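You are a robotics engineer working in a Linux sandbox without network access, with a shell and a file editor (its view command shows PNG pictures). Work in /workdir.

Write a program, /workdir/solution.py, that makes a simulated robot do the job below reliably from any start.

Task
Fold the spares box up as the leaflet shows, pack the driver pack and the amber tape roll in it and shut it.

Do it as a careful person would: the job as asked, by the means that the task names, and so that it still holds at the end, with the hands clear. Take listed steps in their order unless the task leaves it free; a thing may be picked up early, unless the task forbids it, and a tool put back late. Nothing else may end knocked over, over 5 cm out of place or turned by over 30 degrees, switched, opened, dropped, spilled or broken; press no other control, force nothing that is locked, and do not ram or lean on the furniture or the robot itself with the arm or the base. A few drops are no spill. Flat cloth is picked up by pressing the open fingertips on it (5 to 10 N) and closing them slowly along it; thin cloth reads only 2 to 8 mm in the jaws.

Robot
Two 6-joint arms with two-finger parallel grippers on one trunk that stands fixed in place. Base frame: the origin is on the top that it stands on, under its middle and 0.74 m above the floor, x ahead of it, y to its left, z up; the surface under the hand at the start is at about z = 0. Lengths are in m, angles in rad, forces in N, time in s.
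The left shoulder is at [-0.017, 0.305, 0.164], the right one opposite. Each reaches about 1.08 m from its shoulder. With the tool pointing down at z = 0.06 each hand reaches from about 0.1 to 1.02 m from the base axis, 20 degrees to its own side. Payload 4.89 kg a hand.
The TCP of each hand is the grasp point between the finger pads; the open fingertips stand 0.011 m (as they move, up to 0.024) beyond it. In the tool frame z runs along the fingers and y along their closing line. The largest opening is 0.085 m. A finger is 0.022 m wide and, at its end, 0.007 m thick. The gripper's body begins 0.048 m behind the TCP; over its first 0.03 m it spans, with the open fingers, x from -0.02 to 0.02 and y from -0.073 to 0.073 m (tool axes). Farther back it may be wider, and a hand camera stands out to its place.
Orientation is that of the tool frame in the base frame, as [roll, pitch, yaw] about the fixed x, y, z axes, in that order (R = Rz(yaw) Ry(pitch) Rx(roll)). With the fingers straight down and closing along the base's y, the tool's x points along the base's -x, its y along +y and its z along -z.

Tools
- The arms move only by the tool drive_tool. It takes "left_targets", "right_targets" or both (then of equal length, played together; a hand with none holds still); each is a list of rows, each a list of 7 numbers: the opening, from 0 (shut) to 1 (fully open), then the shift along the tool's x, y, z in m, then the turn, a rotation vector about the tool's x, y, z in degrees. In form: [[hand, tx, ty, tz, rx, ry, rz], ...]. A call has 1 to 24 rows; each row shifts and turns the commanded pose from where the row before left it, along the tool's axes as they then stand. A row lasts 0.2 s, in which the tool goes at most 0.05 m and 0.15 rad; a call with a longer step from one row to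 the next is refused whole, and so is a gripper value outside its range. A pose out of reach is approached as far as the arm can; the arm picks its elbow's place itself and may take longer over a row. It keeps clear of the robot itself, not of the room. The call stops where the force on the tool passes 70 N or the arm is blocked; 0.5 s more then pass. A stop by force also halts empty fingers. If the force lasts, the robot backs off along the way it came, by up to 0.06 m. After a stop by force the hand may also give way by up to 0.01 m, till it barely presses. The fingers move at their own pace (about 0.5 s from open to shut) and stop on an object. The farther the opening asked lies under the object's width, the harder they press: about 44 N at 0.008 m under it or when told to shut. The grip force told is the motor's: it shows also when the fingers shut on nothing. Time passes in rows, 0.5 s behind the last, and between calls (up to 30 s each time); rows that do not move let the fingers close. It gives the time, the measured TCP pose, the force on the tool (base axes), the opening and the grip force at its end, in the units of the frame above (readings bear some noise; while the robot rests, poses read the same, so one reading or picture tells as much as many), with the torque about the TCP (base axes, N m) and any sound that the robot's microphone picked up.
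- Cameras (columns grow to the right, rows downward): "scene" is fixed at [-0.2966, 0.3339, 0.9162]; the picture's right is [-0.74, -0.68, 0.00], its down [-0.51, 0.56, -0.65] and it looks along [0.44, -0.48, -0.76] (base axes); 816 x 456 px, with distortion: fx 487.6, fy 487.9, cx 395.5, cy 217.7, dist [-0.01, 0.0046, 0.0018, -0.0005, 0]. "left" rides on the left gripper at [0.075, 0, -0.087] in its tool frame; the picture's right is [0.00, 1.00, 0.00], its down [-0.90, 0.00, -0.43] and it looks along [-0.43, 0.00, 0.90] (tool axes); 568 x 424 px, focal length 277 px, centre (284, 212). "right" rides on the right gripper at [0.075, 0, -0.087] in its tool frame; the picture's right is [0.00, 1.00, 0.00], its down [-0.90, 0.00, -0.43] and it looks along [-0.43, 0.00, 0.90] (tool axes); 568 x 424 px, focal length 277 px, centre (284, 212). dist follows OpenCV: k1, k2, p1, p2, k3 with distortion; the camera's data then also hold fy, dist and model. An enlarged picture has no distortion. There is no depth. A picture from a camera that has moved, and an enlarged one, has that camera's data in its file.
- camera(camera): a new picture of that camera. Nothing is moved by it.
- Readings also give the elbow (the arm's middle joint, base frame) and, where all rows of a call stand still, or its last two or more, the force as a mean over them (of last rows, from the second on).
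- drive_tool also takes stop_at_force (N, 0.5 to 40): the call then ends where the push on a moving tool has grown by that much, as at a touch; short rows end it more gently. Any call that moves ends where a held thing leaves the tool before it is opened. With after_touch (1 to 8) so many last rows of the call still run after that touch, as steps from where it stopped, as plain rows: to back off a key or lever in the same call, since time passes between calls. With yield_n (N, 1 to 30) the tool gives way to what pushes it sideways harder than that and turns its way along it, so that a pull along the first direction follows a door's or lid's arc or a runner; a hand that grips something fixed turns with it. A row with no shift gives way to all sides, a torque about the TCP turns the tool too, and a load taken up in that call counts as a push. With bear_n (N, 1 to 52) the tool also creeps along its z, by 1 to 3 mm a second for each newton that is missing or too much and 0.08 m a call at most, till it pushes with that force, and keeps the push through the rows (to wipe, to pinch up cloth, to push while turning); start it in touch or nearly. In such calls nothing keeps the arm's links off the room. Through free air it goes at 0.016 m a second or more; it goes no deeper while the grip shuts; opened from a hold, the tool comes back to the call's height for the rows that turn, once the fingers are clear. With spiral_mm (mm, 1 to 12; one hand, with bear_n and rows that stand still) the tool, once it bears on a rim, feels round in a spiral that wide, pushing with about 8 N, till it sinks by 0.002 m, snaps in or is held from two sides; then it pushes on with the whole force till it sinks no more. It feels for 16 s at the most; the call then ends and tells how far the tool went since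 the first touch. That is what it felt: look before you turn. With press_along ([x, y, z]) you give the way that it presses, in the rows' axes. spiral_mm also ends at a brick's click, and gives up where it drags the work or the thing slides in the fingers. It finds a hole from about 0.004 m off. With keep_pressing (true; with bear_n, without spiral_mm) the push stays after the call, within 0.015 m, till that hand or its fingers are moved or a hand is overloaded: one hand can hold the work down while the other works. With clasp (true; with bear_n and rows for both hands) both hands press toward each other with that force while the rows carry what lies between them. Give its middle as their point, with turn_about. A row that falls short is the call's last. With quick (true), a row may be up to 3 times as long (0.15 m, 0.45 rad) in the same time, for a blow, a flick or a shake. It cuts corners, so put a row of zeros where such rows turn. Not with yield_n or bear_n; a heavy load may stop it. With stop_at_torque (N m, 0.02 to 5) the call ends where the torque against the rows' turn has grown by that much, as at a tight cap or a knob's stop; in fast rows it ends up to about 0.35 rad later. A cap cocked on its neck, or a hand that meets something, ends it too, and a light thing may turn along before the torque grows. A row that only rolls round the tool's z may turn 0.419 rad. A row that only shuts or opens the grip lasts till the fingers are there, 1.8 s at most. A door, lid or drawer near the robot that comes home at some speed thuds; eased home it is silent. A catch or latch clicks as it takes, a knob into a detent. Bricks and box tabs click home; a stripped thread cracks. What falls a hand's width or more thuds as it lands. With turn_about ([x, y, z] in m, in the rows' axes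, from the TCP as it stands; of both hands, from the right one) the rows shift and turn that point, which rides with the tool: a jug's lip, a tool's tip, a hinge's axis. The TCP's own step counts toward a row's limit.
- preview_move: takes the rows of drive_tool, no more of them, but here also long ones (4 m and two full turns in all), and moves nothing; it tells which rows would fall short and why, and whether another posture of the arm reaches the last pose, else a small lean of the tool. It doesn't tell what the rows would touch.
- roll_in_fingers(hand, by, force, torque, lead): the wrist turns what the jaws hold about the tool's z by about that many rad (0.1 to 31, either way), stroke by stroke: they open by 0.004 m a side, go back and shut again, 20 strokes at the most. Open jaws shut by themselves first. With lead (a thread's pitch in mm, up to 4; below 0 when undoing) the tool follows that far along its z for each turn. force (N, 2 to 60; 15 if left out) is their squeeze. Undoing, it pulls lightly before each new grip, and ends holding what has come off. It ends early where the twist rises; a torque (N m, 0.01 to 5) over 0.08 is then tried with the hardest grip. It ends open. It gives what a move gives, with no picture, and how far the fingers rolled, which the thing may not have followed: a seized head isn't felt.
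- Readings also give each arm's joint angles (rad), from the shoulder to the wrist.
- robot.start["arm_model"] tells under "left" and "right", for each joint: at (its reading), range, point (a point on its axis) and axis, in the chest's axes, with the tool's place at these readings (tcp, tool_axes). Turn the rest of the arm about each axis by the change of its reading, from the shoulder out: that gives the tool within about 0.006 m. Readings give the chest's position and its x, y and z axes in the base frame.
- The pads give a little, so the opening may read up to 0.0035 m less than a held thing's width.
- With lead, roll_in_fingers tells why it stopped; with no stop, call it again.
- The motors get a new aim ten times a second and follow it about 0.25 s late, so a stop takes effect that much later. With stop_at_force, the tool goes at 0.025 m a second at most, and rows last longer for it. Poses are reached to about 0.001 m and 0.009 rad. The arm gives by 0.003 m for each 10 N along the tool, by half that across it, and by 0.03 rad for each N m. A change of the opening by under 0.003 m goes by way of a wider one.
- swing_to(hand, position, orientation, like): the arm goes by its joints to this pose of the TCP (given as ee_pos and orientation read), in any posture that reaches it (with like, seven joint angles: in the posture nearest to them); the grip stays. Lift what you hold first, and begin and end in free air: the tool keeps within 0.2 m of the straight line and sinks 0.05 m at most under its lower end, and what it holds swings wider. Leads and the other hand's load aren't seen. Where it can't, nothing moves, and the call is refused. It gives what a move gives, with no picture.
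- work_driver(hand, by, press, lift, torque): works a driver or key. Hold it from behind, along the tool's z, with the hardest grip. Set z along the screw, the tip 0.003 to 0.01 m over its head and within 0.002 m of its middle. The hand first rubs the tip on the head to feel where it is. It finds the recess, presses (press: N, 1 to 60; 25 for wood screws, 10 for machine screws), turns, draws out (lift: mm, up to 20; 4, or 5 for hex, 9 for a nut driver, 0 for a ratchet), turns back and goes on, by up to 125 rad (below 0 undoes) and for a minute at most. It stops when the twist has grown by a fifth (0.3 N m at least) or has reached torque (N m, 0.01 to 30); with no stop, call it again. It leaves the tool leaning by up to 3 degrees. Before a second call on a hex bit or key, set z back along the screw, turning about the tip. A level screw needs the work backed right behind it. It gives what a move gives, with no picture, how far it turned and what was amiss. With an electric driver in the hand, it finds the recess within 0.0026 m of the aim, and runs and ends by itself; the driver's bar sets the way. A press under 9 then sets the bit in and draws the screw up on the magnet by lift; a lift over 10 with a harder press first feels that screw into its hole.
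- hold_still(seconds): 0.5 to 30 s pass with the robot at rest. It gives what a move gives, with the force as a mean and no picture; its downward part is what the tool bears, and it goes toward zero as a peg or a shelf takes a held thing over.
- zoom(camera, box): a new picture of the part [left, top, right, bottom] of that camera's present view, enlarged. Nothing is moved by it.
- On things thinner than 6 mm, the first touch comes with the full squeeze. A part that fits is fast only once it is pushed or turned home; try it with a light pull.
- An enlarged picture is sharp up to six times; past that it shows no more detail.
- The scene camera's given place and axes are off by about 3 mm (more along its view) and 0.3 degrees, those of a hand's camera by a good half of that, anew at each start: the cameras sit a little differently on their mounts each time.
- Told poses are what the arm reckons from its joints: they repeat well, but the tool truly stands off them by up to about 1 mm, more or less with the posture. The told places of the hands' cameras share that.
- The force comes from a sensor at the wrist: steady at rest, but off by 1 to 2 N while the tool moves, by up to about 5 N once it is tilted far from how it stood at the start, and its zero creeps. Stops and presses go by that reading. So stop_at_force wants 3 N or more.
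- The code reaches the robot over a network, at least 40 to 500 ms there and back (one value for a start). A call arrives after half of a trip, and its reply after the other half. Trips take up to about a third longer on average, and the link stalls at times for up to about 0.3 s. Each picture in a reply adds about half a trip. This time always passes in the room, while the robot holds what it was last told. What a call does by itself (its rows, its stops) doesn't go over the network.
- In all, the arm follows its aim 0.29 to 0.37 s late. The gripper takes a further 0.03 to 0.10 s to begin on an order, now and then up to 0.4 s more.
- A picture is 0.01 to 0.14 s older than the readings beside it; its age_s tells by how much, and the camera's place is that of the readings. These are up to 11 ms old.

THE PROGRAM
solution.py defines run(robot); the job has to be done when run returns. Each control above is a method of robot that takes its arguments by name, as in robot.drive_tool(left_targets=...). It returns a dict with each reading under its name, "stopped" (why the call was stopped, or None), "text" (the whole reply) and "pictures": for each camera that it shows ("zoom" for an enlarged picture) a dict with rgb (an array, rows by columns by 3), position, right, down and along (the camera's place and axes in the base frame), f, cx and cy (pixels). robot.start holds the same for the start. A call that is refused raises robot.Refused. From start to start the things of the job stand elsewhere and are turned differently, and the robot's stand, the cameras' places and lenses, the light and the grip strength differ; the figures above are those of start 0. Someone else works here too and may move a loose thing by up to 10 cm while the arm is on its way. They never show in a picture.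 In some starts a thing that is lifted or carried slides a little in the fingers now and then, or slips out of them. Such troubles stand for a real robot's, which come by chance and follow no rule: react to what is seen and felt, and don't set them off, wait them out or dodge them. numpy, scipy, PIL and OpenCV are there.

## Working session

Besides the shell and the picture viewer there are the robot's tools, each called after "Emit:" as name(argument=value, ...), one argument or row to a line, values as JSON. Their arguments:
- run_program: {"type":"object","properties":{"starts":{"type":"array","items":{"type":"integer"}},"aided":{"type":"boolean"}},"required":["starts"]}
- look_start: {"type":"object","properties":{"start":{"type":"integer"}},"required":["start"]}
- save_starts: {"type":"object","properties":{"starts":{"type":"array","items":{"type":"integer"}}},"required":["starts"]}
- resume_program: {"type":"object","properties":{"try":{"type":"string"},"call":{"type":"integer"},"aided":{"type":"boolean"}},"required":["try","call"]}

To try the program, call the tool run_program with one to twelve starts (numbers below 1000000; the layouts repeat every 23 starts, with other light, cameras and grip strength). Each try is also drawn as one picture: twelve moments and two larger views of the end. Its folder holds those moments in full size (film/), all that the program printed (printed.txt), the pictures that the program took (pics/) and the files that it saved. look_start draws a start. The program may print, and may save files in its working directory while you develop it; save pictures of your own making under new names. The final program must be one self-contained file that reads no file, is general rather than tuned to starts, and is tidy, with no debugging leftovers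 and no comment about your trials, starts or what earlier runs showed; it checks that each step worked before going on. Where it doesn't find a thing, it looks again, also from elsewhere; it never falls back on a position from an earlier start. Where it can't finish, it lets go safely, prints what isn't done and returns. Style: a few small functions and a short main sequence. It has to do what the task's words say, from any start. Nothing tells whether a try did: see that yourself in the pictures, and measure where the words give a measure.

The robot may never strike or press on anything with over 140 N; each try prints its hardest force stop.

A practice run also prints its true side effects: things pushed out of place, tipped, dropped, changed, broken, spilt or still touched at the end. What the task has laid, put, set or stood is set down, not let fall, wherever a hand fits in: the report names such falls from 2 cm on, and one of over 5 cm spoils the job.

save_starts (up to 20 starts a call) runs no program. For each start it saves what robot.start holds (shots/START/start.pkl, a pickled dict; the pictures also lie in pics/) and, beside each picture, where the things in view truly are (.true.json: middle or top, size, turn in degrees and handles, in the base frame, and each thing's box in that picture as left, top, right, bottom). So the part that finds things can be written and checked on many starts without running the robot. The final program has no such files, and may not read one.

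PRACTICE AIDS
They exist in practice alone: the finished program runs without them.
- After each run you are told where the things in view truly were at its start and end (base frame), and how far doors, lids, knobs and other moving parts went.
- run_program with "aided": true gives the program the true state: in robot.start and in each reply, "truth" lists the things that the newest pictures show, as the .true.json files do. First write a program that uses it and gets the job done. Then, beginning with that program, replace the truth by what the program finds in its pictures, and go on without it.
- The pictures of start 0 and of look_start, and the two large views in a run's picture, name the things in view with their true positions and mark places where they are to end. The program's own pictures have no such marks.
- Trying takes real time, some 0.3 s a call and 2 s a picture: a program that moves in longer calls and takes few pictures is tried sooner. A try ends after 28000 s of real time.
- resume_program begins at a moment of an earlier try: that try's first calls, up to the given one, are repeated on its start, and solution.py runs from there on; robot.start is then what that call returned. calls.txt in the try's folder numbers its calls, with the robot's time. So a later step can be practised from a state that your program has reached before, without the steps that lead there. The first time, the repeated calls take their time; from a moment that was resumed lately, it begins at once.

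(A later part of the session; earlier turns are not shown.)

Emit:
run_program(
  starts=[4616,4612],
  aided=true,
)

```text
start 4616: the program ran to its end; ended at 186 s after 107 calls; force stops 0; side effects: none; picture: runs/137_start4616/film.png
truly, at the start (base frame, m): spares box middle [0.175, -0.055, 0.002], turned -178.0 degrees; driver pack middle [0.136, 0.26, 0.009], turned 115.0 degrees; spares box inside top [0.175, -0.057, 0.003], turned -178.0 degrees; amber tape roll middle [0.245, 0.208, 0.008], turned 70.0 degrees; box leaflet middle [0.527, -0.122, 0.133], turned -91.0 degrees; clogged hot end middle [0.38, 1.02, 0.06], turned -90.0 degrees; spares box left side middle [0.287, -0.052, 0.002], turned to 0.0 degrees (shut 90.0, open 0.0); spares box left back ear middle [0.29, -0.159, 0.002], turned to 0.0 degrees (shut 90.0, open 0.0); spares box left front ear middle [0.284, 0.055, 0.002], turned to -0.0 degrees (shut 90.0, open 0.0)
truly, at the end (base frame, m): spares box middle [0.175, -0.055, 0.002], turned -178.0 degrees; driver pack middle [0.319, 0.379, 0.009], turned 116.0 degrees; spares box inside top [0.175, -0.057, 0.003], turned -178.0 degrees; amber tape roll middle [0.241, 0.207, 0.008], turned 83.0 degrees; spares box inner wall middle [0.17, 0.109, 0.002], turned to -0.0 degrees (shut 90.0, open 0.0); spares box wall top middle [0.171, 0.081, 0.002], turned to -0.0 degrees (shut 90.0, open 0.0); spares box left front ear middle [0.284, 0.055, 0.002], turned to -0.0 degrees (shut 90.0, open 0.0); spares box front wall middle [0.172, 0.052, 0.002], turned to -0.0 degrees (shut 90.0, open 0.0); spares box right front ear middle [0.06, 0.049, 0.002], turned to -0.0 degrees (shut 90.0, open 0.0); spares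 box left side middle [0.287, -0.052, 0.002], turned to 0.0 degrees (shut 90.0, open 0.0); spares box right side middle [0.063, -0.058, 0.002], turned to 0.0 degrees (shut 90.0, open 0.0); spares box left back ear middle [0.29, -0.159, 0.002], turned to 0.0 degrees (shut 90.0, open 0.0); box leaflet middle [0.527, -0.122, 0.133], turned -91.0 degrees; spares box back wall middle [0.178, -0.163, 0.002], turned to -0.0 degrees (shut 90.0, open 0.0); spares box left lid wing middle [0.282, -0.265, 0.002], turned to 0.0 degrees (shut 90.0, open 0.0); spares box right back ear middle [0.066, -0.165, 0.002], turned to 0.0 degrees (shut 90.0, open 0.0)
truly, parts that move: spares box left side turns from 90 (shut) to 0 (open) degrees: 0 at the start, 0 to 0 on the way, 0 at the end; spares box left back ear turns from 90 (shut) to 0 (open) degrees: 0 at the start, 0 to 0 on the way, 0 at the end; spares box left front ear turns from 90 (shut) to 0 (open) degrees: -0 at the start, -0 to -0 on the way, -0 at the end; spares box back wall turns from 90 (shut) to 0 (open) degrees: -0 at the start, -0 to -0 on the way, -0 at the end; spares box lid turns from 90 (shut) to 0 (open) degrees: 0 at the start, 0 to 0 on the way, 0 at the end; spares box left lid wing turns from 90 (shut) to 0 (open) degrees: 0 at the start, 0 to 0 on the way, 0 at the end; spares box right back ear turns from 90 (shut) to 0 (open) degrees: 0 at the start, 0 to 0 on the way, 0 at the end; spares box right lid wing turns from 90 (shut) to 0 (open) degrees: 0 at the start, 0 to 0 on the way, 0 at the end
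amber tape roll hole
  withdraw from 0.0 [0.3403 0.1801 0.026 ]
  then [0.3396 0.1795 0.1633] roll [0.341, 0.18, 0.008] pack [0.136, 0.26, 0.009]
 -> False [ 0.34  0.18 34.  ]
amber tape roll early
  withdraw from 0.0 [0.2596 0.2399 0.0478]
  then [0.2594 0.2395 0.1636] roll [0.26, 0.241, 0.008] pack [0.136, 0.26, 0.009]
 -> False [ 0.26   0.241 10.4  ]
driver pack early
  withdraw from 0.0 [0.3242 0.3308 0.0519]
  then [0.3241 0.3304 0.1629] roll [0.26, 0.241, 0.008] pack [0.319, 0.341, 0.009]
 -> False [ 0.306  0.362 27.   ]
draw driver pack [ 0.306  0.362 27.   ]
  withdraw from 0.0 [0.3063 0.4008 0.0442]
  then [0.3054 0.402  0.1631] roll [0.26, 0.241, 0.008] pack [0.319, 0.379, 0.009]
 -> [  0.317   0.381 116.2  ]
draw amber tape roll [ 0.26   0.241 10.4  ]
  withdraw from 0.0 [0.2424 0.2071 0.0365]
  then [0.2416 0.2064 0.1634] roll [0.241, 0.207, 0.008] pack [0.319, 0.379, 0.009]
 -> [ 0.24   0.206 14.6  ]

start 4612: the program ran to its end; ended at 187 s after 101 calls; force stops 0; side effects: none; picture: runs/137_start4612/film.png
truly, at the start (base frame, m): spares box middle [0.082, 0.158, 0.002], turned -179.0 degrees; driver pack middle [0.211, 0.404, 0.009], turned 177.0 degrees; spares box inside top [0.082, 0.157, 0.003], turned -179.0 degrees; amber tape roll middle [0.285, 0.263, 0.008], turned -175.0 degrees; box leaflet middle [0.49, 0.103, 0.133], turned -109.0 degrees; spares box left back ear middle [0.196, 0.054, 0.002], turned to 0.0 degrees (shut 90.0, open 0.0); spares box left side middle [0.194, 0.161, 0.002], turned to 0.0 degrees (shut 90.0, open 0.0); spares box left lid wing middle [0.188, -0.052, 0.002], turned to 0.0 degrees (shut 90.0, open 0.0); spares box left front ear middle [0.192, 0.268, 0.002], turned to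 -0.0 degrees (shut 90.0, open 0.0)
truly, at the end (base frame, m): spares box middle [0.082, 0.158, 0.002], turned -179.0 degrees; driver pack middle [0.253, 0.593, 0.009], turned 173.0 degrees; spares box inside top [0.082, 0.157, 0.003], turned -179.0 degrees; amber tape roll middle [0.317, 0.409, 0.008], turned -46.0 degrees; spares box left front ear middle [0.192, 0.268, 0.002], turned to -0.0 degrees (shut 90.0, open 0.0); spares box inner wall middle [0.078, 0.323, 0.002], turned to -0.0 degrees (shut 90.0, open 0.0); spares box wall top middle [0.079, 0.294, 0.002], turned to -0.0 degrees (shut 90.0, open 0.0); spares box left side middle [0.194, 0.161, 0.002], turned to 0.0 degrees (shut 90.0, open 0.0); spares box front wall middle [0.08, 0.266, 0.002], turned to -0.0 degrees (shut 90.0, open 0.0); box leaflet middle [0.49, 0.103, 0.133], turned -109.0 degrees; spares box left back ear middle [0.196, 0.054, 0.002], turned to 0.0 degrees (shut 90.0, open 0.0); spares box right front ear middle [-0.032, 0.263, 0.002], turned to -0.0 degrees (shut 90.0, open 0.0)
truly, parts that move: spares box left back ear turns from 90 (shut) to 0 (open) degrees: 0 at the start, 0 to 0 on the way, 0 at the end; spares box left side turns from 90 (shut) to 0 (open) degrees: 0 at the start, 0 to 0 on the way, 0 at the end; spares box left lid wing turns from 90 (shut) to 0 (open) degrees: 0 at the start, 0 to 0 on the way, 0 at the end; spares box left front ear turns from 90 (shut) to 0 (open) degrees: -0 at the start, -0 to -0 on the way, -0 at the end; spares box front wall turns from 90 (shut) to 0 (open) degrees: -0 at the start, -0 to -0 on the way, -0 at the end; spares box back wall turns from 90 (shut) to 0 (open) degrees: -0 at the start, -0 to -0 on the way, -0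 at the end; spares box right side turns from 90 (shut) to 0 (open) degrees: 0 at the start, 0 to 0 on the way, 0 at the end; spares box wall top turns from 90 (shut) to 0 (open) degrees: -0 at the start, -0 to -0 on the way, -0 at the end
amber tape roll hole
  withdraw from 0.0 [0.3401 0.3397 0.0254]
  then [0.3397 0.3399 0.1632] roll [0.34, 0.34, 0.008] pack [0.211, 0.404, 0.009]
 -> False [ 0.339  0.338 -1.6  ]
amber tape roll early
  withdraw from 0.0 [0.3401 0.44   0.0476]
  then [0.3396 0.4396 0.1635] roll [0.337, 0.444, 0.008] pack [0.211, 0.404, 0.009]
 -> False [ 0.34   0.444 -1.4  ]
driver pack early
  withdraw from 0.0 [0.2902 0.5595 0.0516]
  then [0.2904 0.5593 0.1635] roll [0.337, 0.444, 0.008] pack [0.272, 0.56, 0.009]
 -> False [ 0.271  0.562 -0.8  ]
draw driver pack [ 0.271  0.562 -0.8  ]
  withdraw from 0.0 [0.2519 0.5958 0.0443]
  then [0.2508 0.5966 0.1634] roll [0.337, 0.444, 0.008] pack [0.253, 0.593, 0.009]
 -> [ 0.252  0.596 -6.4  ]
draw amber tape roll [ 0.34   0.444 -1.4  ]
  withdraw from 0.0 [0.3209 0.4133 0.0369]
  then [0.3195 0.4113 0.1633] roll [0.317, 0.409, 0.008] pack [0.253, 0.593, 0.009]
 -> [ 0.327  0.408 16.   ]
```

```bash
cd /workdir && cat src/*.py > solution.py && python -m py_compile solution.py && cp solution.py old/solution_v3.py && md5sum solution.py && grep -n "print(\|open(\|truth\|pickle" solution.py
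```

```text
011f628c119050d765903d29c72b2f5b  solution.py
1565:        print(f"Looking again, as {trouble}.")
1579:        print(f"Stopped, as {trouble}. Not done: {', '.join(sum(steps_left(rig), []))}.")
```

Emit:
run_program(
  starts=[5750,5751,5752,5753,5754,5755,5756,5757,5758,5759,5760,5761],
)

```text
start 5750: the program ran to its end; ended at 1489 s after 555 calls; force stops 0; side effects: none; picture: runs/138_start5750/film.png
truly, at the start (base frame, m): spares box middle [0.103, -0.196, 0.002], turned -158.0 degrees; driver pack middle [0.032, 0.099, 0.009], turned 91.0 degrees; spares box inside top [0.103, -0.198, 0.003], turned -158.0 degrees; amber tape roll middle [0.291, 0.201, 0.008], turned 78.0 degrees; box leaflet middle [0.397, -0.109, 0.133], turned -86.0 degrees; motor carton middle [0.63, -0.74, 0.06], turned -94.0 degrees; spares box left side middle [0.206, -0.153, 0.002], turned to 0.0 degrees (shut 90.0, open 0.0); spares box left lid wing middle [0.278, -0.354, 0.002], turned to 0.0 degrees (shut 90.0, open 0.0); spares box left front ear middle [0.165, -0.054, 0.002], turned to -0.0 degrees (shut 90.0, open 0.0); spares box left back ear middle [0.247, -0.252, 0.002], turned to 0.0 degrees (shut 90.0, open 0.0); spares box lid middle [0.183, -0.389, 0.002], turned to 0.0 degrees (shut 90.0, open 0.0)
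truly, at the end (base frame, m): spares box middle [0.099, -0.148, 0.002], turned 102.0 degrees; spares box lid middle [0.092, -0.15, 0.053], turned to 92.2 degrees (shut 90.0, open 0.0); spares box right lid wing middle [0.079, -0.07, 0.033], turned to 93.2 degrees (shut 90.0, open 0.0); spares box left lid wing middle [0.112, -0.229, 0.033], turned to 89.8 degrees (shut 90.0, open 0.0); spares box right side middle [0.082, -0.063, 0.027], turned to 89.7 degrees (shut 90.0, open 0.0); spares box left side middle [0.117, -0.233, 0.027], turned to 89.3 degrees (shut 90.0, open 0.0); spares box left back ear middle [0.034, -0.221, 0.027], turned to 89.4 degrees (shut 90.0, open 0.0); spares box wall top middle [0.176, -0.132, 0.053], turned to 89.1 degrees (shut 90.0, open 0.0); spares box back wall middle [0.018, -0.165, 0.027], turned to 87.5 degrees (shut 90.0, open 0.0); spares box right back ear middle [0.011, -0.107, 0.027], turned to 89.4 degrees (shut 90.0, open 0.0); spares box lid flap middle [0.168, -0.134, 0.032], turned to 87.5 degrees (shut 90.0, open 0.0); spares box inner wall middle [0.172, -0.133, 0.028], turned to 90.1 degrees (shut 90.0, open 0.0); spares box front wall middle [0.179, -0.132, 0.027], turned to 89.4 degrees (shut 90.0, open 0.0); box leaflet middle [0.397, -0.109, 0.133], turned -86.0 degrees
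truly, parts that move: spares box left side turns from 90 (shut) to 0 (open) degrees: 0 at the start, 0 to 143.3 on the way, 89.3 at the end; spares box left lid wing turns from 90 (shut) to 0 (open) degrees: 0 at the start, 0 to 159 on the way, 89.8 at the end; spares box left front ear turns from 90 (shut) to 0 (open) degrees: -0 at the start, -20.1 to 143.3 on the way, 89.6 at the end; spares box left back ear turns from 90 (shut) to 0 (open) degrees: 0 at the start, -20 to 149.8 on the way, 89.4 at the end; spares box lid turns from 90 (shut) to 0 (open) degrees: 0 at the start, -2.6 to 92.2 on the way, 92.2 at the end; spares box back wall turns from 90 (shut) to 0 (open) degrees: -0 at the start, -0.7 to 90.5 on the way, 87.5 at the end; spares box right side turns from 90 (shut) to 0 (open) degrees: 0 at the start, 0 to 142.9 on the way, 89.7 at the end; spares box right back ear turns from 90 (shut) to 0 (open) degrees: 0 at the start, -19 to 151.6 on the way, 89.4 at the end

start 5751: the program ran to its end; ended at 1327 s after 550 calls; force stops 0; side effects: none; picture: runs/138_start5751/film.png
truly, at the start (base frame, m): spares box middle [0.02, -0.24, 0.002], turned -18.0 degrees; driver pack middle [0.207, -0.422, 0.009], turned -19.0 degrees; spares box inside top [0.02, -0.238, 0.003], turned -18.0 degrees; amber tape roll middle [0.115, -0.649, 0.008], turned 26.0 degrees
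truly, at the end (base frame, m): spares box middle [0.149, -0.132, 0.002], turned -78.0 degrees; spares box inside top [0.151, -0.132, 0.003], turned -78.0 degrees; spares box wall top middle [0.073, -0.148, 0.052], turned to 93.9 degrees (shut 90.0, open 0.0); spares box lid middle [0.157, -0.131, 0.054], turned to 91.4 degrees (shut 90.0, open 0.0); spares box lid flap middle [0.081, -0.147, 0.035], turned to 88.1 degrees (shut 90.0, open 0.0); spares box inner wall middle [0.076, -0.147, 0.027], turned to 85.2 degrees (shut 90.0, open 0.0); spares box front wall middle [0.069, -0.149, 0.027], turned to 89.5 degrees (shut 90.0, open 0.0); spares box left lid wing middle [0.136, -0.052, 0.034], turned to 91.5 degrees (shut 90.0, open 0.0); spares box right lid wing middle [0.17, -0.212, 0.034], turned to 90.4 degrees (shut 90.0, open 0.0); spares box left side middle [0.132, -0.048, 0.027], turned to 89.8 degrees (shut 90.0, open 0.0); spares box right side middle [0.167, -0.217, 0.027], turned to 89.8 degrees (shut 90.0, open 0.0); spares box back wall middle [0.23, -0.115, 0.027], turned to 87.4 degrees (shut 90.0, open 0.0); box leaflet middle [-0.285, -0.273, 0.133], turned 86.0 degrees
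truly, parts that move: spares box back wall turns from 90 (shut) to 0 (open) degrees: -0 at the start, -0.3 to 90.5 on the way, 87.4 at the end; spares box right back ear turns from 90 (shut) to 0 (open) degrees: 0 at the start, -15.5 to 149.1 on the way, 89.4 at the end; spares box lid turns from 90 (shut) to 0 (open) degrees: 0 at the start, -2.6 to 91.4 on the way, 91.4 at the end; spares box right side turns from 90 (shut) to 0 (open) degrees: 0 at the start, 0 to 141.9 on the way, 89.8 at the end; spares box right lid wing turns from 90 (shut) to 0 (open) degrees: 0 at the start, 0 to 160.5 on the way, 90.4 at the end; spares box left back ear turns from 90 (shut) to 0 (open) degrees: 0 at the start, -12.9 to 150.4 on the way, 89.4 at the end; spares box left side turns from 90 (shut) to 0 (open) degrees: 0 at the start, 0 to 140.8 on the way, 89.8 at the end; spares box left lid wing turns from 90 (shut) to 0 (open) degrees: 0 at the start, 0 to 153.4 on the way, 91.5 at the end
Looking again, as there is no room to fold the box.

start 5752: the program ran to its end; ended at 1111 s after 456 calls; force stops 0; side effects: none; picture: runs/138_start5752/film.png
truly, at the start (base frame, m): spares box middle [0.153, -0.072, 0.002], turned 175.0 degrees; driver pack middle [0.117, 0.243, 0.009], turned 83.0 degrees; spares box inside top [0.153, -0.074, 0.003], turned 175.0 degrees; amber tape roll middle [0.315, 0.097, 0.008], turned -173.0 degrees; box leaflet middle [0.545, -0.065, 0.133], turned -89.0 degrees; spares box left side middle [0.264, -0.082, 0.002], turned to 0.0 degrees (shut 90.0, open 0.0); spares box left back ear middle [0.255, -0.189, 0.002], turned to 0.0 degrees (shut 90.0, open 0.0); spares box left front ear middle [0.274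, 0.025, 0.002], turned to -0.0 degrees (shut 90.0, open 0.0)
truly, at the end (base frame, m): spares box inside top [0.298, 0.058, 0.003], turned 178.0 degrees; spares box lid middle [0.298, 0.053, 0.053], turned to 92.4 degrees (shut 90.0, open 0.0); spares box wall top middle [0.301, 0.139, 0.052], turned to 92.3 degrees (shut 90.0, open 0.0); spares box back wall middle [0.295, -0.022, 0.027], turned to 87.5 degrees (shut 90.0, open 0.0); spares box left lid wing middle [0.38, 0.053, 0.033], turned to 90.1 degrees (shut 90.0, open 0.0); spares box right lid wing middle [0.217, 0.06, 0.033], turned to 91.5 degrees (shut 90.0, open 0.0); spares box lid flap middle [0.301, 0.13, 0.032], turned to 87.2 degrees (shut 90.0, open 0.0); spares box right side middle [0.212, 0.064, 0.027], turned to 89.6 degrees (shut 90.0, open 0.0); spares box left side middle [0.385, 0.057, 0.027], turned to 89.6 degrees (shut 90.0, open 0.0); spares box front wall middle [0.302, 0.142, 0.027], turned to 89.4 degrees (shut 90.0, open 0.0); spares box inner wall middle [0.301, 0.135, 0.027], turned to 86.9 degrees (shut 90.0, open 0.0); box leaflet middle [0.545, -0.065, 0.133], turned -89.0 degrees
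truly, parts that move: spares box left side turns from 90 (shut) to 0 (open) degrees: 0 at the start, 0 to 144 on the way, 89.6 at the end; spares box left back ear turns from 90 (shut) to 0 (open) degrees: 0 at the start, -21.8 to 146.6 on the way, 89.4 at the end; spares box left front ear turns from 90 (shut) to 0 (open) degrees: -0 at the start, -21.8 to 140.2 on the way, 89.6 at the end; spares box back wall turns from 90 (shut) to 0 (open) degrees: -0 at the start, -0.3 to 90.5 on the way, 87.5 at the end; spares box right side turns from 90 (shut) to 0 (open) degrees: 0 at the start, 0 to 139.8 on the way, 89.6 at the end; spares box front wall turns from 90 (shut) to 0 (open) degrees: -0 at the start, -0.1 to 90.5 on the way, 89.4 at the end; spares box right back ear turns from 90 (shut) to 0 (open) degrees: 0 at the start, -10.8 to 149.7 on the way, 89.4 at the end; spares box wall top turns from 90 (shut) to 0 (open) degrees: -0 at the start, -0 to 97.5 on the way, 92.3 at the end

start 5753: the program ran to its end; ended at 1014 s after 483 calls; force stops 0; side effects: none; picture: runs/138_start5753/film.png
truly, at the start (base frame, m): spares box middle [0.179, -0.08, 0.002], turned -146.0 degrees; spares box inside top [0.18, -0.081, 0.003], turned -146.0 degrees; amber tape roll middle [0.125, 0.164, 0.008], turned 0.0 degrees; box leaflet middle [0.539, -0.031, 0.133], turned -72.0 degrees; spares box left lid wing middle [0.383, -0.198, 0.002], turned to 0.0 degrees (shut 90.0, open 0.0); spares box left back ear middle [0.332, -0.105, 0.002], turned to 0.0 degrees (shut 90.0, open 0.0); spares box lid middle [0.297, -0.253, 0.002], turned to 0.0 degrees (shut 90.0, open 0.0); spares box lid flap middle [0.352, -0.333, 0.002], turned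 to 0.0 degrees (shut 90.0, open 0.0); spares box left side middle [0.272, -0.016, 0.002], turned to 0.0 degrees (shut 90.0, open 0.0); spares box back wall middle [0.24, -0.168, 0.002], turned to -0.0 degrees (shut 90.0, open 0.0)
truly, at the end (base frame, m): spares box left lid wing middle [0.408, 0.231, 0.033], turned to 90.4 degrees (shut 90.0, open 0.0); spares box left side middle [0.414, 0.232, 0.027], turned to 89.5 degrees (shut 90.0, open 0.0); spares box right lid wing middle [0.27, 0.318, 0.033], turned to 93.6 degrees (shut 90.0, open 0.0); spares box right side middle [0.267, 0.324, 0.027], turned to 89.4 degrees (shut 90.0, open 0.0); spares box lid middle [0.337, 0.272, 0.053], turned to 92.4 degrees (shut 90.0, open 0.0); spares box wall top middle [0.382, 0.345, 0.052], turned to 91.8 degrees (shut 90.0, open 0.0); spares box back wall middle [0.297, 0.208, 0.027], turned to 87.5 degrees (shut 90.0, open 0.0); spares box lid flap middle [0.378, 0.338, 0.032], turned to 87.3 degrees (shut 90.0, open 0.0); spares box inner wall middle [0.38, 0.341, 0.027], turned to 87.4 degrees (shut 90.0, open 0.0); spares box front wall middle [0.384, 0.347, 0.027], turned to 89.4 degrees (shut 90.0, open 0.0); box leaflet middle [0.539, -0.031, 0.133], turned -72.0 degrees
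truly, parts that move: spares box left lid wing turns from 90 (shut) to 0 (open) degrees: 0 at the start, 0 to 160.5 on the way, 90.4 at the end; spares box left back ear turns from 90 (shut) to 0 (open) degrees: 0 at the start, -26 to 150.6 on the way, 89.4 at the end; spares box lid turns from 90 (shut) to 0 (open) degrees: 0 at the start, -2.6 to 92.4 on the way, 92.4 at the end; spares box lid flap turns from 90 (shut) to 0 (open) degrees: 0 at the start, 0 to 125.4 on the way, 87.3 at the end; spares box left side turns from 90 (shut) to 0 (open) degrees: 0 at the start, 0 to 145.5 on the way, 89.5 at the end; spares box back wall turns from 90 (shut) to 0 (open) degrees: -0 at the start, -0.2 to 90.5 on the way, 87.5 at the end; spares box right back ear turns from 90 (shut) to 0 (open) degrees: 0 at the start, -12.6 to 151.3 on the way, 89.4 at the end; spares box right side turns from 90 (shut) to 0 (open) degrees: 0 at the start, 0 to 140.7 on the way, 89.4 at the end

start 5754: the program ran to its end; ended at 990 s after 433 calls; force stops 0; side effects: none; picture: runs/138_start5754/film.png
truly, at the start (base frame, m): spares box middle [0.248, -0.04, 0.002], turned 160.0 degrees; driver pack middle [0.223, 0.221, 0.009], turned 68.0 degrees; spares box inside top [0.248, -0.042, 0.003], turned 160.0 degrees; amber tape roll middle [0.004, 0.179, 0.008], turned 50.0 degrees; box leaflet middle [0.564, -0.037, 0.133], turned -85.0 degrees; spares box left front ear middle [0.39, 0.022, 0.002], turned to -0.0 degrees (shut 90.0, open 0.0); spares box left side middle [0.354, -0.079, 0.002], turned to 0.0 degrees (shut 90.0, open 0.0); spares box left back ear middle [0.317, -0.179, 0.002], turned to 0.0 degrees (shut 90.0, open 0.0); spares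 box front wall middle [0.285, 0.06, 0.002], turned to -0.0 degrees (shut 90.0, open 0.0); spares box wall top middle [0.295, 0.087, 0.002], turned to -0.0 degrees (shut 90.0, open 0.0); spares box inner wall middle [0.305, 0.114, 0.002], turned to -0.0 degrees (shut 90.0, open 0.0)
truly, at the end (base frame, m): spares box wall top middle [0.292, 0.184, 0.052], turned to 92.0 degrees (shut 90.0, open 0.0); spares box lid middle [0.281, 0.098, 0.054], turned to 91.7 degrees (shut 90.0, open 0.0); spares box lid flap middle [0.291, 0.175, 0.034], turned to 87.8 degrees (shut 90.0, open 0.0); spares box inner wall middle [0.291, 0.18, 0.027], turned to 87.2 degrees (shut 90.0, open 0.0); spares box front wall middle [0.292, 0.187, 0.027], turned to 89.4 degrees (shut 90.0, open 0.0); spares box right lid wing middle [0.201, 0.112, 0.034], turned to 91.7 degrees (shut 90.0, open 0.0); spares box right side middle [0.196, 0.116, 0.027], turned to 89.5 degrees (shut 90.0, open 0.0); spares box back wall middle [0.272, 0.023, 0.027], turned to 87.4 degrees (shut 90.0, open 0.0); spares box left lid wing middle [0.363, 0.092, 0.034], turned to 90.3 degrees (shut 90.0, open 0.0); spares box left side middle [0.368, 0.095, 0.027], turned to 89.5 degrees (shut 90.0, open 0.0); box leaflet middle [0.564, -0.037, 0.133], turned -85.0 degrees
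truly, parts that move: spares box left front ear turns from 90 (shut) to 0 (open) degrees: -0 at the start, -14.1 to 140 on the way, 89.6 at the end; spares box left side turns from 90 (shut) to 0 (open) degrees: 0 at the start, 0 to 141.4 on the way, 89.5 at the end; spares box left back ear turns from 90 (shut) to 0 (open) degrees: 0 at the start, -14.1 to 150.5 on the way, 89.4 at the end; spares box front wall turns from 90 (shut) to 0 (open) degrees: -0 at the start, -0.1 to 90.8 on the way, 89.4 at the end; spares box wall top turns from 90 (shut) to 0 (open) degrees: -0 at the start, -0 to 98.5 on the way, 92 at the end; spares box inner wall turns from 90 (shut) to 0 (open) degrees: -0 at the start, -0 to 109.2 on the way, 87.2 at the end; spares box back wall turns from 90 (shut) to 0 (open) degrees: -0 at the start, -0.3 to 90.5 on the way, 87.4 at the end; spares box lid turns from 90 (shut) to 0 (open) degrees: 0 at the start, -2.7 to 91.7 on the way, 91.7 at the end

start 5755: the program ran to its end; ended at 1150 s after 528 calls; force stops 0; side effects: none; picture: runs/138_start5755/film.png
truly, at the start (base frame, m): spares box middle [0.085, -0.178, 0.002], turned -158.0 degrees; driver pack middle [0.192, 0.1, 0.009], turned -141.0 degrees; spares box inside top [0.086, -0.18, 0.003], turned -158.0 degrees; box leaflet middle [0.42, -0.084, 0.133], turned -80.0 degrees; spares box left lid wing middle [0.26, -0.336, 0.002], turned to 0.0 degrees (shut 90.0, open 0.0); spares box left back ear middle [0.229, -0.235, 0.002], turned to 0.0 degrees (shut 90.0, open 0.0); spares box lid middle [0.165, -0.372, 0.002], turned to 0.0 degrees (shut 90.0, open 0.0)
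truly, at the end (base frame, m): spares box wall top middle [0.187, -0.095, 0.053], turned to 88.6 degrees (shut 90.0, open 0.0); spares box lid flap middle [0.179, -0.098, 0.034], turned to 87.9 degrees (shut 90.0, open 0.0); spares box left lid wing middle [0.14, -0.2, 0.034], turned to 93.6 degrees (shut 90.0, open 0.0); spares box front wall middle [0.19, -0.094, 0.027], turned to 89.4 degrees (shut 90.0, open 0.0); spares box inner wall middle [0.184, -0.096, 0.028], turned to 90.6 degrees (shut 90.0, open 0.0); spares box lid middle [0.107, -0.126, 0.054], turned to 91.6 degrees (shut 90.0, open 0.0); spares box left side middle [0.146, -0.205, 0.027], turned to 89.2 degrees (shut 90.0, open 0.0); spares box right lid wing middle [0.081, -0.048, 0.034], turned to 89.1 degrees (shut 90.0, open 0.0); spares box right side middle [0.083, -0.043, 0.027], turned to 90.4 degrees (shut 90.0, open 0.0); box leaflet middle [0.42, -0.084, 0.133], turned -80.0 degrees; spares box back wall middle [0.037, -0.154, 0.027], turned to 87.5 degrees (shut 90.0, open 0.0)
truly, parts that move: spares box left lid wing turns from 90 (shut) to 0 (open) degrees: 0 at the start, 0 to 156.8 on the way, 93.6 at the end; spares box left back ear turns from 90 (shut) to 0 (open) degrees: 0 at the start, -23.7 to 150.3 on the way, 89.4 at the end; spares box lid turns from 90 (shut) to 0 (open) degrees: 0 at the start, -2.7 to 91.6 on the way, 91.6 at the end; spares box left side turns from 90 (shut) to 0 (open) degrees: 0 at the start, 0 to 144.6 on the way, 89.2 at the end; spares box back wall turns from 90 (shut) to 0 (open) degrees: -0 at the start, -0.4 to 90.5 on the way, 87.5 at the end; spares box right back ear turns from 90 (shut) to 0 (open) degrees: 0 at the start, -19.7 to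 150.3 on the way, 89.7 at the end; spares box left front ear turns from 90 (shut) to 0 (open) degrees: -0 at the start, -23.7 to 139.9 on the way, 89.6 at the end; spares box front wall turns from 90 (shut) to 0 (open) degrees: -0 at the start, -0.3 to 90.6 on the way, 89.4 at the end

start 5756: the program ran to its end; ended at 909 s after 430 calls; force stops 0; side effects: none; picture: runs/138_start5756/film.png
truly, at the start (base frame, m): spares box middle [0.222, 0.001, 0.002], turned -37.0 degrees; spares box inside top [0.223, 0.003, 0.003], turned -37.0 degrees; amber tape roll middle [0.325, -0.196, 0.008], turned 6.0 degrees; spares box right lid wing middle [0.431, 0.109, 0.002], turned to 0.0 degrees (shut 90.0, open 0.0); spares box right back ear middle [0.375, 0.019, 0.002], turned to 0.0 degrees (shut 90.0, open 0.0); spares box lid flap middle [0.407, 0.246, 0.002], turned to 0.0 degrees (shut 90.0, open 0.0); spares box right front ear middle [0.246, -0.152, 0.002], turned to -0.0 degrees (shut 90.0, open 0.0); spares box lid middle [0.348, 0.168, 0.002], turned to -0.0 degrees (shut 90.0, open 0.0); spares box right side middle [0.311, -0.066, 0.002], turned to 0.0 degrees (shut 90.0, open 0.0); spares box back wall middle [0.286, 0.087, 0.002], turned to -0.0 degrees (shut 90.0, open 0.0)
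truly, at the end (base frame, m): spares box middle [0.3, -0.047, 0.002], turned 4.0 degrees; spares box inside top [0.3, -0.045, 0.003], turned 4.0 degrees; spares box left lid wing middle [0.219, -0.048, 0.033], turned to 92.7 degrees (shut 90.0, open 0.0); spares box lid middle [0.3, -0.039, 0.053], turned to 92.2 degrees (shut 90.0, open 0.0); spares box right lid wing middle [0.382, -0.037, 0.033], turned to 89.8 degrees (shut 90.0, open 0.0); spares box left side middle [0.214, -0.052, 0.027], turned to 89.6 degrees (shut 90.0, open 0.0); spares box right side middle [0.387, -0.041, 0.027], turned to 89.6 degrees (shut 90.0, open 0.0); spares box left back ear middle [0.237, 0.028, 0.027], turned to 89.4 degrees (shut 90.0, open 0.0); spares box wall top middle [0.305, -0.125, 0.052], turned to 92.1 degrees (shut 90.0, open 0.0); spares box back wall middle [0.295, 0.036, 0.027], turned to 87.5 degrees (shut 90.0, open 0.0); spares box lid flap middle [0.305, -0.117, 0.032], turned to 87.5 degrees (shut 90.0, open 0.0); spares box inner wall middle [0.305, -0.121, 0.027], turned to 87.1 degrees (shut 90.0, open 0.0); spares box front wall middle [0.306, -0.128, 0.027], turned to 89.4 degrees (shut 90.0, open 0.0); box leaflet middle [-0.16, 0.084, 0.133], turned 91.0 degrees
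truly, parts that move: spares box right lid wing turns from 90 (shut) to 0 (open) degrees: 0 at the start, 0 to 159.4 on the way, 89.8 at the end; spares box right back ear turns from 90 (shut) to 0 (open) degrees: 0 at the start, -19.6 to 150 on the way, 89.4 at the end; spares box lid flap turns from 90 (shut) to 0 (open) degrees: 0 at the start, 0 to 130.8 on the way, 87.5 at the end; spares box right front ear turns from 90 (shut) to 0 (open) degrees: -0 at the start, -19.6 to 139.3 on the way, 89.6 at the end; spares box lid turns from 90 (shut) to 0 (open) degrees: -0 at the start, -2.7 to 92.2 on the way, 92.2 at the end; spares box right side turns from 90 (shut) to 0 (open) degrees: 0 at the start, 0 to 143.1 on the way, 89.6 at the end; spares box back wall turns from 90 (shut) to 0 (open) degrees: -0 at the start, -0.2 to 90.5 on the way, 87.5 at the end; spares box left back ear turns from 90 (shut) to 0 (open) degrees: 0 at the start, -12 to 150.6 on the way, 89.4 at the end

start 5757: the program ran to its end; ended at 1131 s after 510 calls; force stops 3, the hardest at 70 N; side effects: none; picture: runs/138_start5757/film.png
truly, at the start (base frame, m): spares box middle [0.065, -0.162, 0.002], turned -180.0 degrees; spares box inside top [0.065, -0.164, 0.003], turned -180.0 degrees; amber tape roll middle [0.257, 0.038, 0.008], turned 112.0 degrees; box leaflet middle [0.484, -0.175, 0.133], turned -70.0 degrees; spares box left front ear middle [0.176, -0.054, 0.002], turned to -0.0 degrees (shut 90.0, open 0.0); spares box left side middle [0.177, -0.161, 0.002], turned to 0.0 degrees (shut 90.0, open 0.0); motor carton middle [0.63, -0.74, 0.06], turned -94.0 degrees; spares box inner wall middle [0.063, 0.003, 0.002], turned to -0.0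 degrees (shut 90.0, open 0.0); spares box left back ear middle [0.177, -0.268, 0.002], turned to 0.0 degrees (shut 90.0, open 0.0); spares box left lid wing middle [0.168, -0.374, 0.002], turned to 0.0 degrees (shut 90.0, open 0.0)
truly, at the end (base frame, m): spares box middle [0.316, 0.238, 0.002], turned 149.0 degrees; spares box wall top middle [0.356, 0.306, 0.052], turned to 92.5 degrees (shut 90.0, open 0.0); spares box lid middle [0.312, 0.232, 0.054], turned to 91.6 degrees (shut 90.0, open 0.0); spares box lid flap middle [0.352, 0.299, 0.034], turned to 87.9 degrees (shut 90.0, open 0.0); spares box right lid wing middle [0.245, 0.276, 0.034], turned to 95.0 degrees (shut 90.0, open 0.0); spares box left lid wing middle [0.384, 0.193, 0.034], turned to 90.2 degrees (shut 90.0, open 0.0); spares box inner wall middle [0.354, 0.303, 0.027], turned to 86.7 degrees (shut 90.0, open 0.0); spares box front wall middle [0.358, 0.309, 0.027], turned to 89.5 degrees (shut 90.0, open 0.0); spares box left side middle [0.39, 0.194, 0.027], turned to 89.6 degrees (shut 90.0, open 0.0); spares box right side middle [0.241, 0.283, 0.027], turned to 89.6 degrees (shut 90.0, open 0.0); spares box back wall middle [0.274, 0.167, 0.027], turned to 87.5 degrees (shut 90.0, open 0.0); spares box left back ear middle [0.326, 0.141, 0.027], turned to 89.5 degrees (shut 90.0, open 0.0)
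truly, parts that move: spares box left front ear turns from 90 (shut) to 0 (open) degrees: -0 at the start, -15 to 140.3 on the way, 89.6 at the end; spares box left side turns from 90 (shut) to 0 (open) degrees: 0 at the start, 0 to 141.8 on the way, 89.6 at the end; spares box inner wall turns from 90 (shut) to 0 (open) degrees: -0 at the start, -0 to 108.8 on the way, 86.7 at the end; spares box left back ear turns from 90 (shut) to 0 (open) degrees: 0 at the start, -14.9 to 151 on the way, 89.5 at the end; spares box left lid wing turns from 90 (shut) to 0 (open) degrees: 0 at the start, 0 to 160.4 on the way, 90.2 at the end; spares box front wall turns from 90 (shut) to 0 (open) degrees: -0 at the start, -0.1 to 90.5 on the way, 89.5 at the end; spares box back wall turns from 90 (shut) to 0 (open) degrees: -0 at the start, -0.2 to 90.5 on the way, 87.5 at the end; spares box wall top turns from 90 (shut) to 0 (open) degrees: -0 at the start, -0.1 to 97.2 on the way, 92.5 at the end
Looking again, as the right arm was held up (stopped in row 4 (right hand): the force on the tool passed its limit at 70 N (the readings are from after the stop); the commanded pose is now the measured one).
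Looking again, as the left arm was held up (out of reach).

start 5758: the program ran to its end; ended at 998 s after 454 calls; force stops 0; side effects: none; picture: runs/138_start5758/film.png
truly, at the start (base frame, m): spares box middle [0.094, -0.157, 0.002], turned 168.0 degrees; driver pack middle [0.145, 0.138, 0.009], turned 166.0 degrees; spares box inside top [0.094, -0.159, 0.003], turned 168.0 degrees; amber tape roll middle [0.289, 0.036, 0.008], turned 73.0 degrees; box leaflet middle [0.519, -0.136, 0.133], turned -108.0 degrees; motor carton middle [0.63, -0.74, 0.06], turned -94.0 degrees
truly, at the end (base frame, m): spares box lid middle [0.355, 0.211, 0.053], turned to 92.0 degrees (shut 90.0, open 0.0); spares box right lid wing middle [0.292, 0.263, 0.034], turned to 90.3 degrees (shut 90.0, open 0.0); spares box wall top middle [0.406, 0.28, 0.052], turned to 91.9 degrees (shut 90.0, open 0.0); spares box right side middle [0.29, 0.269, 0.027], turned to 89.4 degrees (shut 90.0, open 0.0); spares box lid flap middle [0.401, 0.273, 0.033], turned to 87.6 degrees (shut 90.0, open 0.0); spares box back wall middle [0.31, 0.15, 0.027], turned to 87.5 degrees (shut 90.0, open 0.0); spares box inner wall middle [0.404, 0.277, 0.027], turned to 87.3 degrees (shut 90.0, open 0.0); spares box front wall middle [0.408, 0.282, 0.027], turned to 89.4 degrees (shut 90.0, open 0.0); spares box left lid wing middle [0.421, 0.166, 0.034], turned to 96.7 degrees (shut 90.0, open 0.0); spares box left side middle [0.429, 0.165, 0.027], turned to 89.4 degrees (shut 90.0, open 0.0); box leaflet middle [0.519, -0.136, 0.133], turned -108.0 degrees
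truly, parts that move: spares box left side turns from 90 (shut) to 0 (open) degrees: 0 at the start, 0 to 143.3 on the way, 89.4 at the end; spares box front wall turns from 90 (shut) to 0 (open) degrees: -0 at the start, -0.1 to 90.2 on the way, 89.4 at the end; spares box back wall turns from 90 (shut) to 0 (open) degrees: -0 at the start, -0.8 to 90.5 on the way, 87.5 at the end; spares box right side turns from 90 (shut) to 0 (open) degrees: 0 at the start, 0 to 139.2 on the way, 89.4 at the end; spares box wall top turns from 90 (shut) to 0 (open) degrees: -0 at the start, -0 to 97.2 on the way, 91.9 at the end; spares box left front ear turns from 90 (shut) to 0 (open) degrees: -0 at the start, -20.1 to 141 on the way, 89.6 at the end; spares box right front ear turns from 90 (shut) to 0 (open) degrees: -0 at the start, -9.6 to 140.2 on the way, 89.6 at the end; spares box left back ear turns from 90 (shut) to 0 (open) degrees: 0 at the start, -20 to 149 on the way, 89.4 at the end

start 5759: the program ran to its end; ended at 994 s after 454 calls; force stops 0; side effects: none; picture: runs/138_start5759/film.png
truly, at the start (base frame, m): spares box middle [0.227, 0.001, 0.002], turned 156.0 degrees; driver pack middle [0.243, 0.305, 0.009], turned 85.0 degrees; spares box inside top [0.227, -0.001, 0.003], turned 156.0 degrees; amber tape roll middle [0.025, 0.176, 0.008], turned 64.0 degrees; box leaflet middle [0.515, -0.018, 0.133], turned -84.0 degrees; spares box left front ear middle [0.374, 0.052, 0.002], turned to -0.0 degrees (shut 90.0, open 0.0); spares box left side middle [0.329, -0.046, 0.002], turned to 0.0 degrees (shut 90.0, open 0.0); spares box front wall middle [0.272, 0.099, 0.002], turned to -0.0 degrees (shut 90.0, open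 0.0); spares box wall top middle [0.284, 0.125, 0.002], turned to -0.0 degrees (shut 90.0, open 0.0); spares box inner wall middle [0.296, 0.151, 0.002], turned to -0.0 degrees (shut 90.0, open 0.0); spares box left back ear middle [0.285, -0.143, 0.002], turned to 0.0 degrees (shut 90.0, open 0.0); spares box back wall middle [0.183, -0.097, 0.002], turned to -0.0 degrees (shut 90.0, open 0.0); spares box right side middle [0.125, 0.047, 0.002], turned to 0.0 degrees (shut 90.0, open 0.0)
truly, at the end (base frame, m): spares box middle [0.302, 0.236, 0.002], turned 150.0 degrees; spares box wall top middle [0.341, 0.304, 0.052], turned to 92.9 degrees (shut 90.0, open 0.0); spares box lid flap middle [0.337, 0.297, 0.033], turned to 87.7 degrees (shut 90.0, open 0.0); spares box lid middle [0.299, 0.23, 0.053], turned to 91.9 degrees (shut 90.0, open 0.0); spares box front wall middle [0.343, 0.307, 0.027], turned to 89.5 degrees (shut 90.0, open 0.0); spares box inner wall middle [0.339, 0.301, 0.027], turned to 86.3 degrees (shut 90.0, open 0.0); spares box back wall middle [0.261, 0.164, 0.027], turned to 87.5 degrees (shut 90.0, open 0.0); spares box left lid wing middle [0.371, 0.192, 0.034], turned to 90.6 degrees (shut 90.0, open 0.0); spares box right front ear middle [0.291, 0.332, 0.027], turned to 89.6 degrees (shut 90.0, open 0.0); spares box left side middle [0.377, 0.193, 0.027], turned to 89.7 degrees (shut 90.0, open 0.0); spares box right lid wing middle [0.23, 0.273, 0.034], turned to 94.1 degrees (shut 90.0, open 0.0); spares box right side middle [0.227, 0.279, 0.027], turned to 89.7 degrees (shut 90.0, open 0.0); box leaflet middle [0.515, -0.018, 0.133], turned -84.0 degrees
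truly, parts that move: spares box left front ear turns from 90 (shut) to 0 (open) degrees: -0 at the start, -13.9 to 138.2 on the way, 89.6 at the end; spares box left side turns from 90 (shut) to 0 (open) degrees: 0 at the start, 0 to 141.3 on the way, 89.7 at the end; spares box front wall turns from 90 (shut) to 0 (open) degrees: -0 at the start, -0.1 to 90.5 on the way, 89.5 at the end; spares box wall top turns from 90 (shut) to 0 (open) degrees: -0 at the start, -0 to 97.3 on the way, 92.9 at the end; spares box inner wall turns from 90 (shut) to 0 (open) degrees: -0 at the start, -0 to 107 on the way, 86.3 at the end; spares box left back ear turns from 90 (shut) to 0 (open) degrees: 0 at the start, -13.9 to 149.9 on the way, 89.4 at the end; spares box back wall turns from 90 (shut) to 0 (open) degrees: -0 at the start, -0.2 to 90.5 on the way, 87.5 at the end; spares box right side turns from 90 (shut) to 0 (open) degrees: 0 at the start, 0 to 140.5 on the way, 89.7 at the end

start 5760: the program ran to its end; ended at 1069 s after 479 calls; force stops 0; side effects: none; picture: runs/138_start5760/film.png
truly, at the start (base frame, m): spares box middle [0.202, -0.149, 0.002], turned -161.0 degrees; driver pack middle [0.233, 0.182, 0.009], turned 29.0 degrees; spares box inside top [0.202, -0.151, 0.003], turned -161.0 degrees; amber tape roll middle [0.114, 0.123, 0.008], turned -52.0 degrees; spares box left lid wing middle [0.367, -0.318, 0.002], turned to 0.0 degrees (shut 90.0, open 0.0); box leaflet middle [0.497, -0.112, 0.133], turned -93.0 degrees; spares box lid flap middle [0.301, -0.44, 0.002], turned to 0.0 degrees (shut 90.0, open 0.0); spares box left back ear middle [0.342, -0.214, 0.002], turned to 0.0 degrees (shut 90.0,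 open 0.0); spares box lid middle [0.269, -0.347, 0.002], turned to 0.0 degrees (shut 90.0, open 0.0); motor carton middle [0.68, -0.69, 0.06], turned -94.0 degrees; spares box back wall middle [0.236, -0.251, 0.002], turned to -0.0 degrees (shut 90.0, open 0.0); spares box left side middle [0.308, -0.113, 0.002], turned to 0.0 degrees (shut 90.0, open 0.0)
truly, at the end (base frame, m): spares box inside top [0.291, 0.073, 0.003], turned -179.0 degrees; spares box lid middle [0.291, 0.067, 0.054], turned to 91.7 degrees (shut 90.0, open 0.0); spares box wall top middle [0.29, 0.153, 0.052], turned to 92.5 degrees (shut 90.0, open 0.0); spares box back wall middle [0.292, -0.008, 0.027], turned to 87.5 degrees (shut 90.0, open 0.0); spares box right lid wing middle [0.209, 0.069, 0.034], turned to 89.5 degrees (shut 90.0, open 0.0); spares box lid flap middle [0.29, 0.145, 0.034], turned to 87.8 degrees (shut 90.0, open 0.0); spares box right side middle [0.204, 0.073, 0.027], turned to 89.6 degrees (shut 90.0, open 0.0); spares box front wall middle [0.29, 0.156, 0.027], turned to 89.5 degrees (shut 90.0, open 0.0); spares box inner wall middle [0.29, 0.149, 0.027], turned to 86.7 degrees (shut 90.0, open 0.0); spares box left lid wing middle [0.371, 0.072, 0.034], turned to 94.9 degrees (shut 90.0, open 0.0); spares box left side middle [0.377, 0.076, 0.027], turned to 89.6 degrees (shut 90.0, open 0.0); box leaflet middle [0.497, -0.112, 0.133], turned -93.0 degrees
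truly, parts that move: spares box left lid wing turns from 90 (shut) to 0 (open) degrees: 0 at the start, 0 to 158.8 on the way, 94.9 at the end; spares box lid flap turns from 90 (shut) to 0 (open) degrees: 0 at the start, 0 to 130 on the way, 87.8 at the end; spares box left back ear turns from 90 (shut) to 0 (open) degrees: 0 at the start, -17.5 to 150.5 on the way, 89.4 at the end; spares box lid turns from 90 (shut) to 0 (open) degrees: 0 at the start, -2.7 to 91.7 on the way, 91.7 at the end; spares box back wall turns from 90 (shut) to 0 (open) degrees: -0 at the start, -0.4 to 90.5 on the way, 87.5 at the end; spares box left side turns from 90 (shut) to 0 (open) degrees: 0 at the start, 0 to 142.4 on the way, 89.6 at the end; spares box right lid wing turns from 90 (shut) to 0 (open) degrees: 0 at the start, 0 to 154.4 on the way, 89.5 at the end; spares box right back ear turns from 90 (shut) to 0 (open) degrees: 0 at the start, -12 to 151.3 on the way, 89.8 at the end

start 5761: the program ran to its end; ended at 1217 s after 528 calls; force stops 1, the hardest at 70 N; side effects: none; picture: runs/138_start5761/film.png
truly, at the start (base frame, m): spares box middle [0.087, -0.202, 0.002], turned 150.0 degrees; driver pack middle [0.162, 0.053, 0.009], turned 115.0 degrees; spares box inside top [0.086, -0.203, 0.003], turned 150.0 degrees; amber tape roll middle [0.163, 0.164, 0.008], turned 148.0 degrees; box leaflet middle [0.431, -0.23, 0.133], turned -98.0 degrees; spares box left side middle [0.183, -0.259, 0.002], turned to 0.0 degrees (shut 90.0, open 0.0); spares box left back ear middle [0.129, -0.351, 0.002], turned to 0.0 degrees (shut 90.0, open 0.0); spares box left front ear middle [0.238, -0.166, 0.002], turned to -0.0 degrees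 (shut 90.0, open 0.0); spares box back wall middle [0.032, -0.294, 0.002], turned to -0.0 degrees (shut 90.0, open 0.0); motor carton middle [0.63, -0.74, 0.06], turned -94.0 degrees
truly, at the end (base frame, m): spares box lid middle [0.379, 0.196, 0.054], turned to 91.7 degrees (shut 90.0, open 0.0); spares box right lid wing middle [0.326, 0.257, 0.034], turned to 92.5 degrees (shut 90.0, open 0.0); spares box right side middle [0.324, 0.264, 0.027], turned to 89.4 degrees (shut 90.0, open 0.0); spares box wall top middle [0.441, 0.255, 0.053], turned to 90.8 degrees (shut 90.0, open 0.0); spares box back wall middle [0.324, 0.144, 0.027], turned to 87.5 degrees (shut 90.0, open 0.0); spares box left lid wing middle [0.438, 0.139, 0.034], turned to 90.6 degrees (shut 90.0, open 0.0); spares box lid flap middle [0.435, 0.25, 0.034], turned to 87.9 degrees (shut 90.0, open 0.0); spares box left side middle [0.444, 0.138, 0.027], turned to 89.4 degrees (shut 90.0, open 0.0); spares box inner wall middle [0.438, 0.253, 0.027], turned to 88.4 degrees (shut 90.0, open 0.0); spares box front wall middle [0.443, 0.258, 0.027], turned to 89.4 degrees (shut 90.0, open 0.0); box leaflet middle [0.431, -0.23, 0.133], turned -98.0 degrees
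truly, parts that move: spares box left side turns from 90 (shut) to 0 (open) degrees: 0 at the start, 0 to 144.4 on the way, 89.4 at the end; spares box left back ear turns from 90 (shut) to 0 (open) degrees: 0 at the start, -23.1 to 150.3 on the way, 89.4 at the end; spares box left front ear turns from 90 (shut) to 0 (open) degrees: -0 at the start, -23.2 to 141.4 on the way, 89.6 at the end; spares box back wall turns from 90 (shut) to 0 (open) degrees: -0 at the start, -0.4 to 90.5 on the way, 87.5 at the end; spares box inner wall turns from 90 (shut) to 0 (open) degrees: -0 at the start, -0 to 107.9 on the way, 88.4 at the end; spares box wall top turns from 90 (shut) to 0 (open) degrees: -0 at the start, -0 to 97 on the way, 90.8 at the end; spares box front wall turns from 90 (shut) to 0 (open) degrees: -0 at the start, -0.1 to 90.5 on the way, 89.4 at the end; spares box right side turns from 90 (shut) to 0 (open) degrees: 0 at the start, 0 to 141.8 on the way, 89.4 at the end
```

```bash
cd /workdir && python dev/ends.py 138; cat dev/slips.py; cat dev/ends.py
```

```text
5750 ''; 5751 'Looking again, as there is no room to fold the box.\n'; 5752 ''; 5753 ''; 5754 ''; 5755 ''; 5756 ''; 5757 'Looking again, as the right arm was held up (stopped in row 4 (right hand): the force on the tool passed its limit at 70 N (the readings are from after the stop); the commanded pose is now the measure'; 5758 ''; 5759 ''; 5760 ''; 5761 ''; from data import *
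from wb import rd
T=[]
for d in sorted(glob.glob('/workdir/runs/13[45]_*')):
    C=[l.split() for l in open(d+'/calls.txt') if l.split() and l.split()[0].isdigit()]
    cams=[i for i,c in enumerate(C) if c[3]=='camera']; F=[f for f in sorted(glob.glob(d+'/pics/*.png')) if '000_' not in f]
    assert len(cams)==len(F),(d,len(cams),len(F))
    for k,(i,f) in enumerate(zip(cams,F)):
        if i-1 in cams or i+1 in cams: continue
        im=rd(f); g=im[...,1].astype(float)
        # nearly shut jaws: the fingers' dark bodies stand close to the middle
        if np.median(g[330:380,225:255])<60 and np.median(g[330:380,313:343])<60:
            a,b=(json.load(open(x[:-3]+'json'))['position'] for x in (F[k-1],f))
            print(d[-4:],f[-13:],'t',C[i][1],'calls since look',i-cams[k-1],'hand went %.2f'%np.linalg.norm(np.subtract(a,b)[:2]))
            T+=[cv2.putText(rd(x),d[-4:]+' '+x.split('/')[-1],(5,25),0,0.9,(255,0,0),2) for x in (F[k-1],f)]
sheet_rgb(T,6,300)
import sys,glob,cv2,numpy as np
T=[]
for d in sorted(glob.glob(f'/workdir/runs/{sys.argv[1]}_*')):
    F=sorted(glob.glob(d+'/pics/*.png')); print(d[-4:],repr(open(d+'/printed.txt').read()[:200]),end='; ')
    for f in (F[-6],F[-5],F[-1]):
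        T.append(cv2.putText(cv2.resize(cv2.imread(f),(300,224),interpolation=cv2.INTER_AREA),d[-4:],(4,16),0,0.55,(0,0,255),2))
while len(T)%6: T.append(0*T[0])
cv2.imwrite('/workdir/tmp/ends_%s.png'%sys.argv[1],np.vstack([np.hstack(T[i:i+6]) for i in range(0,len(T),6)]))
```

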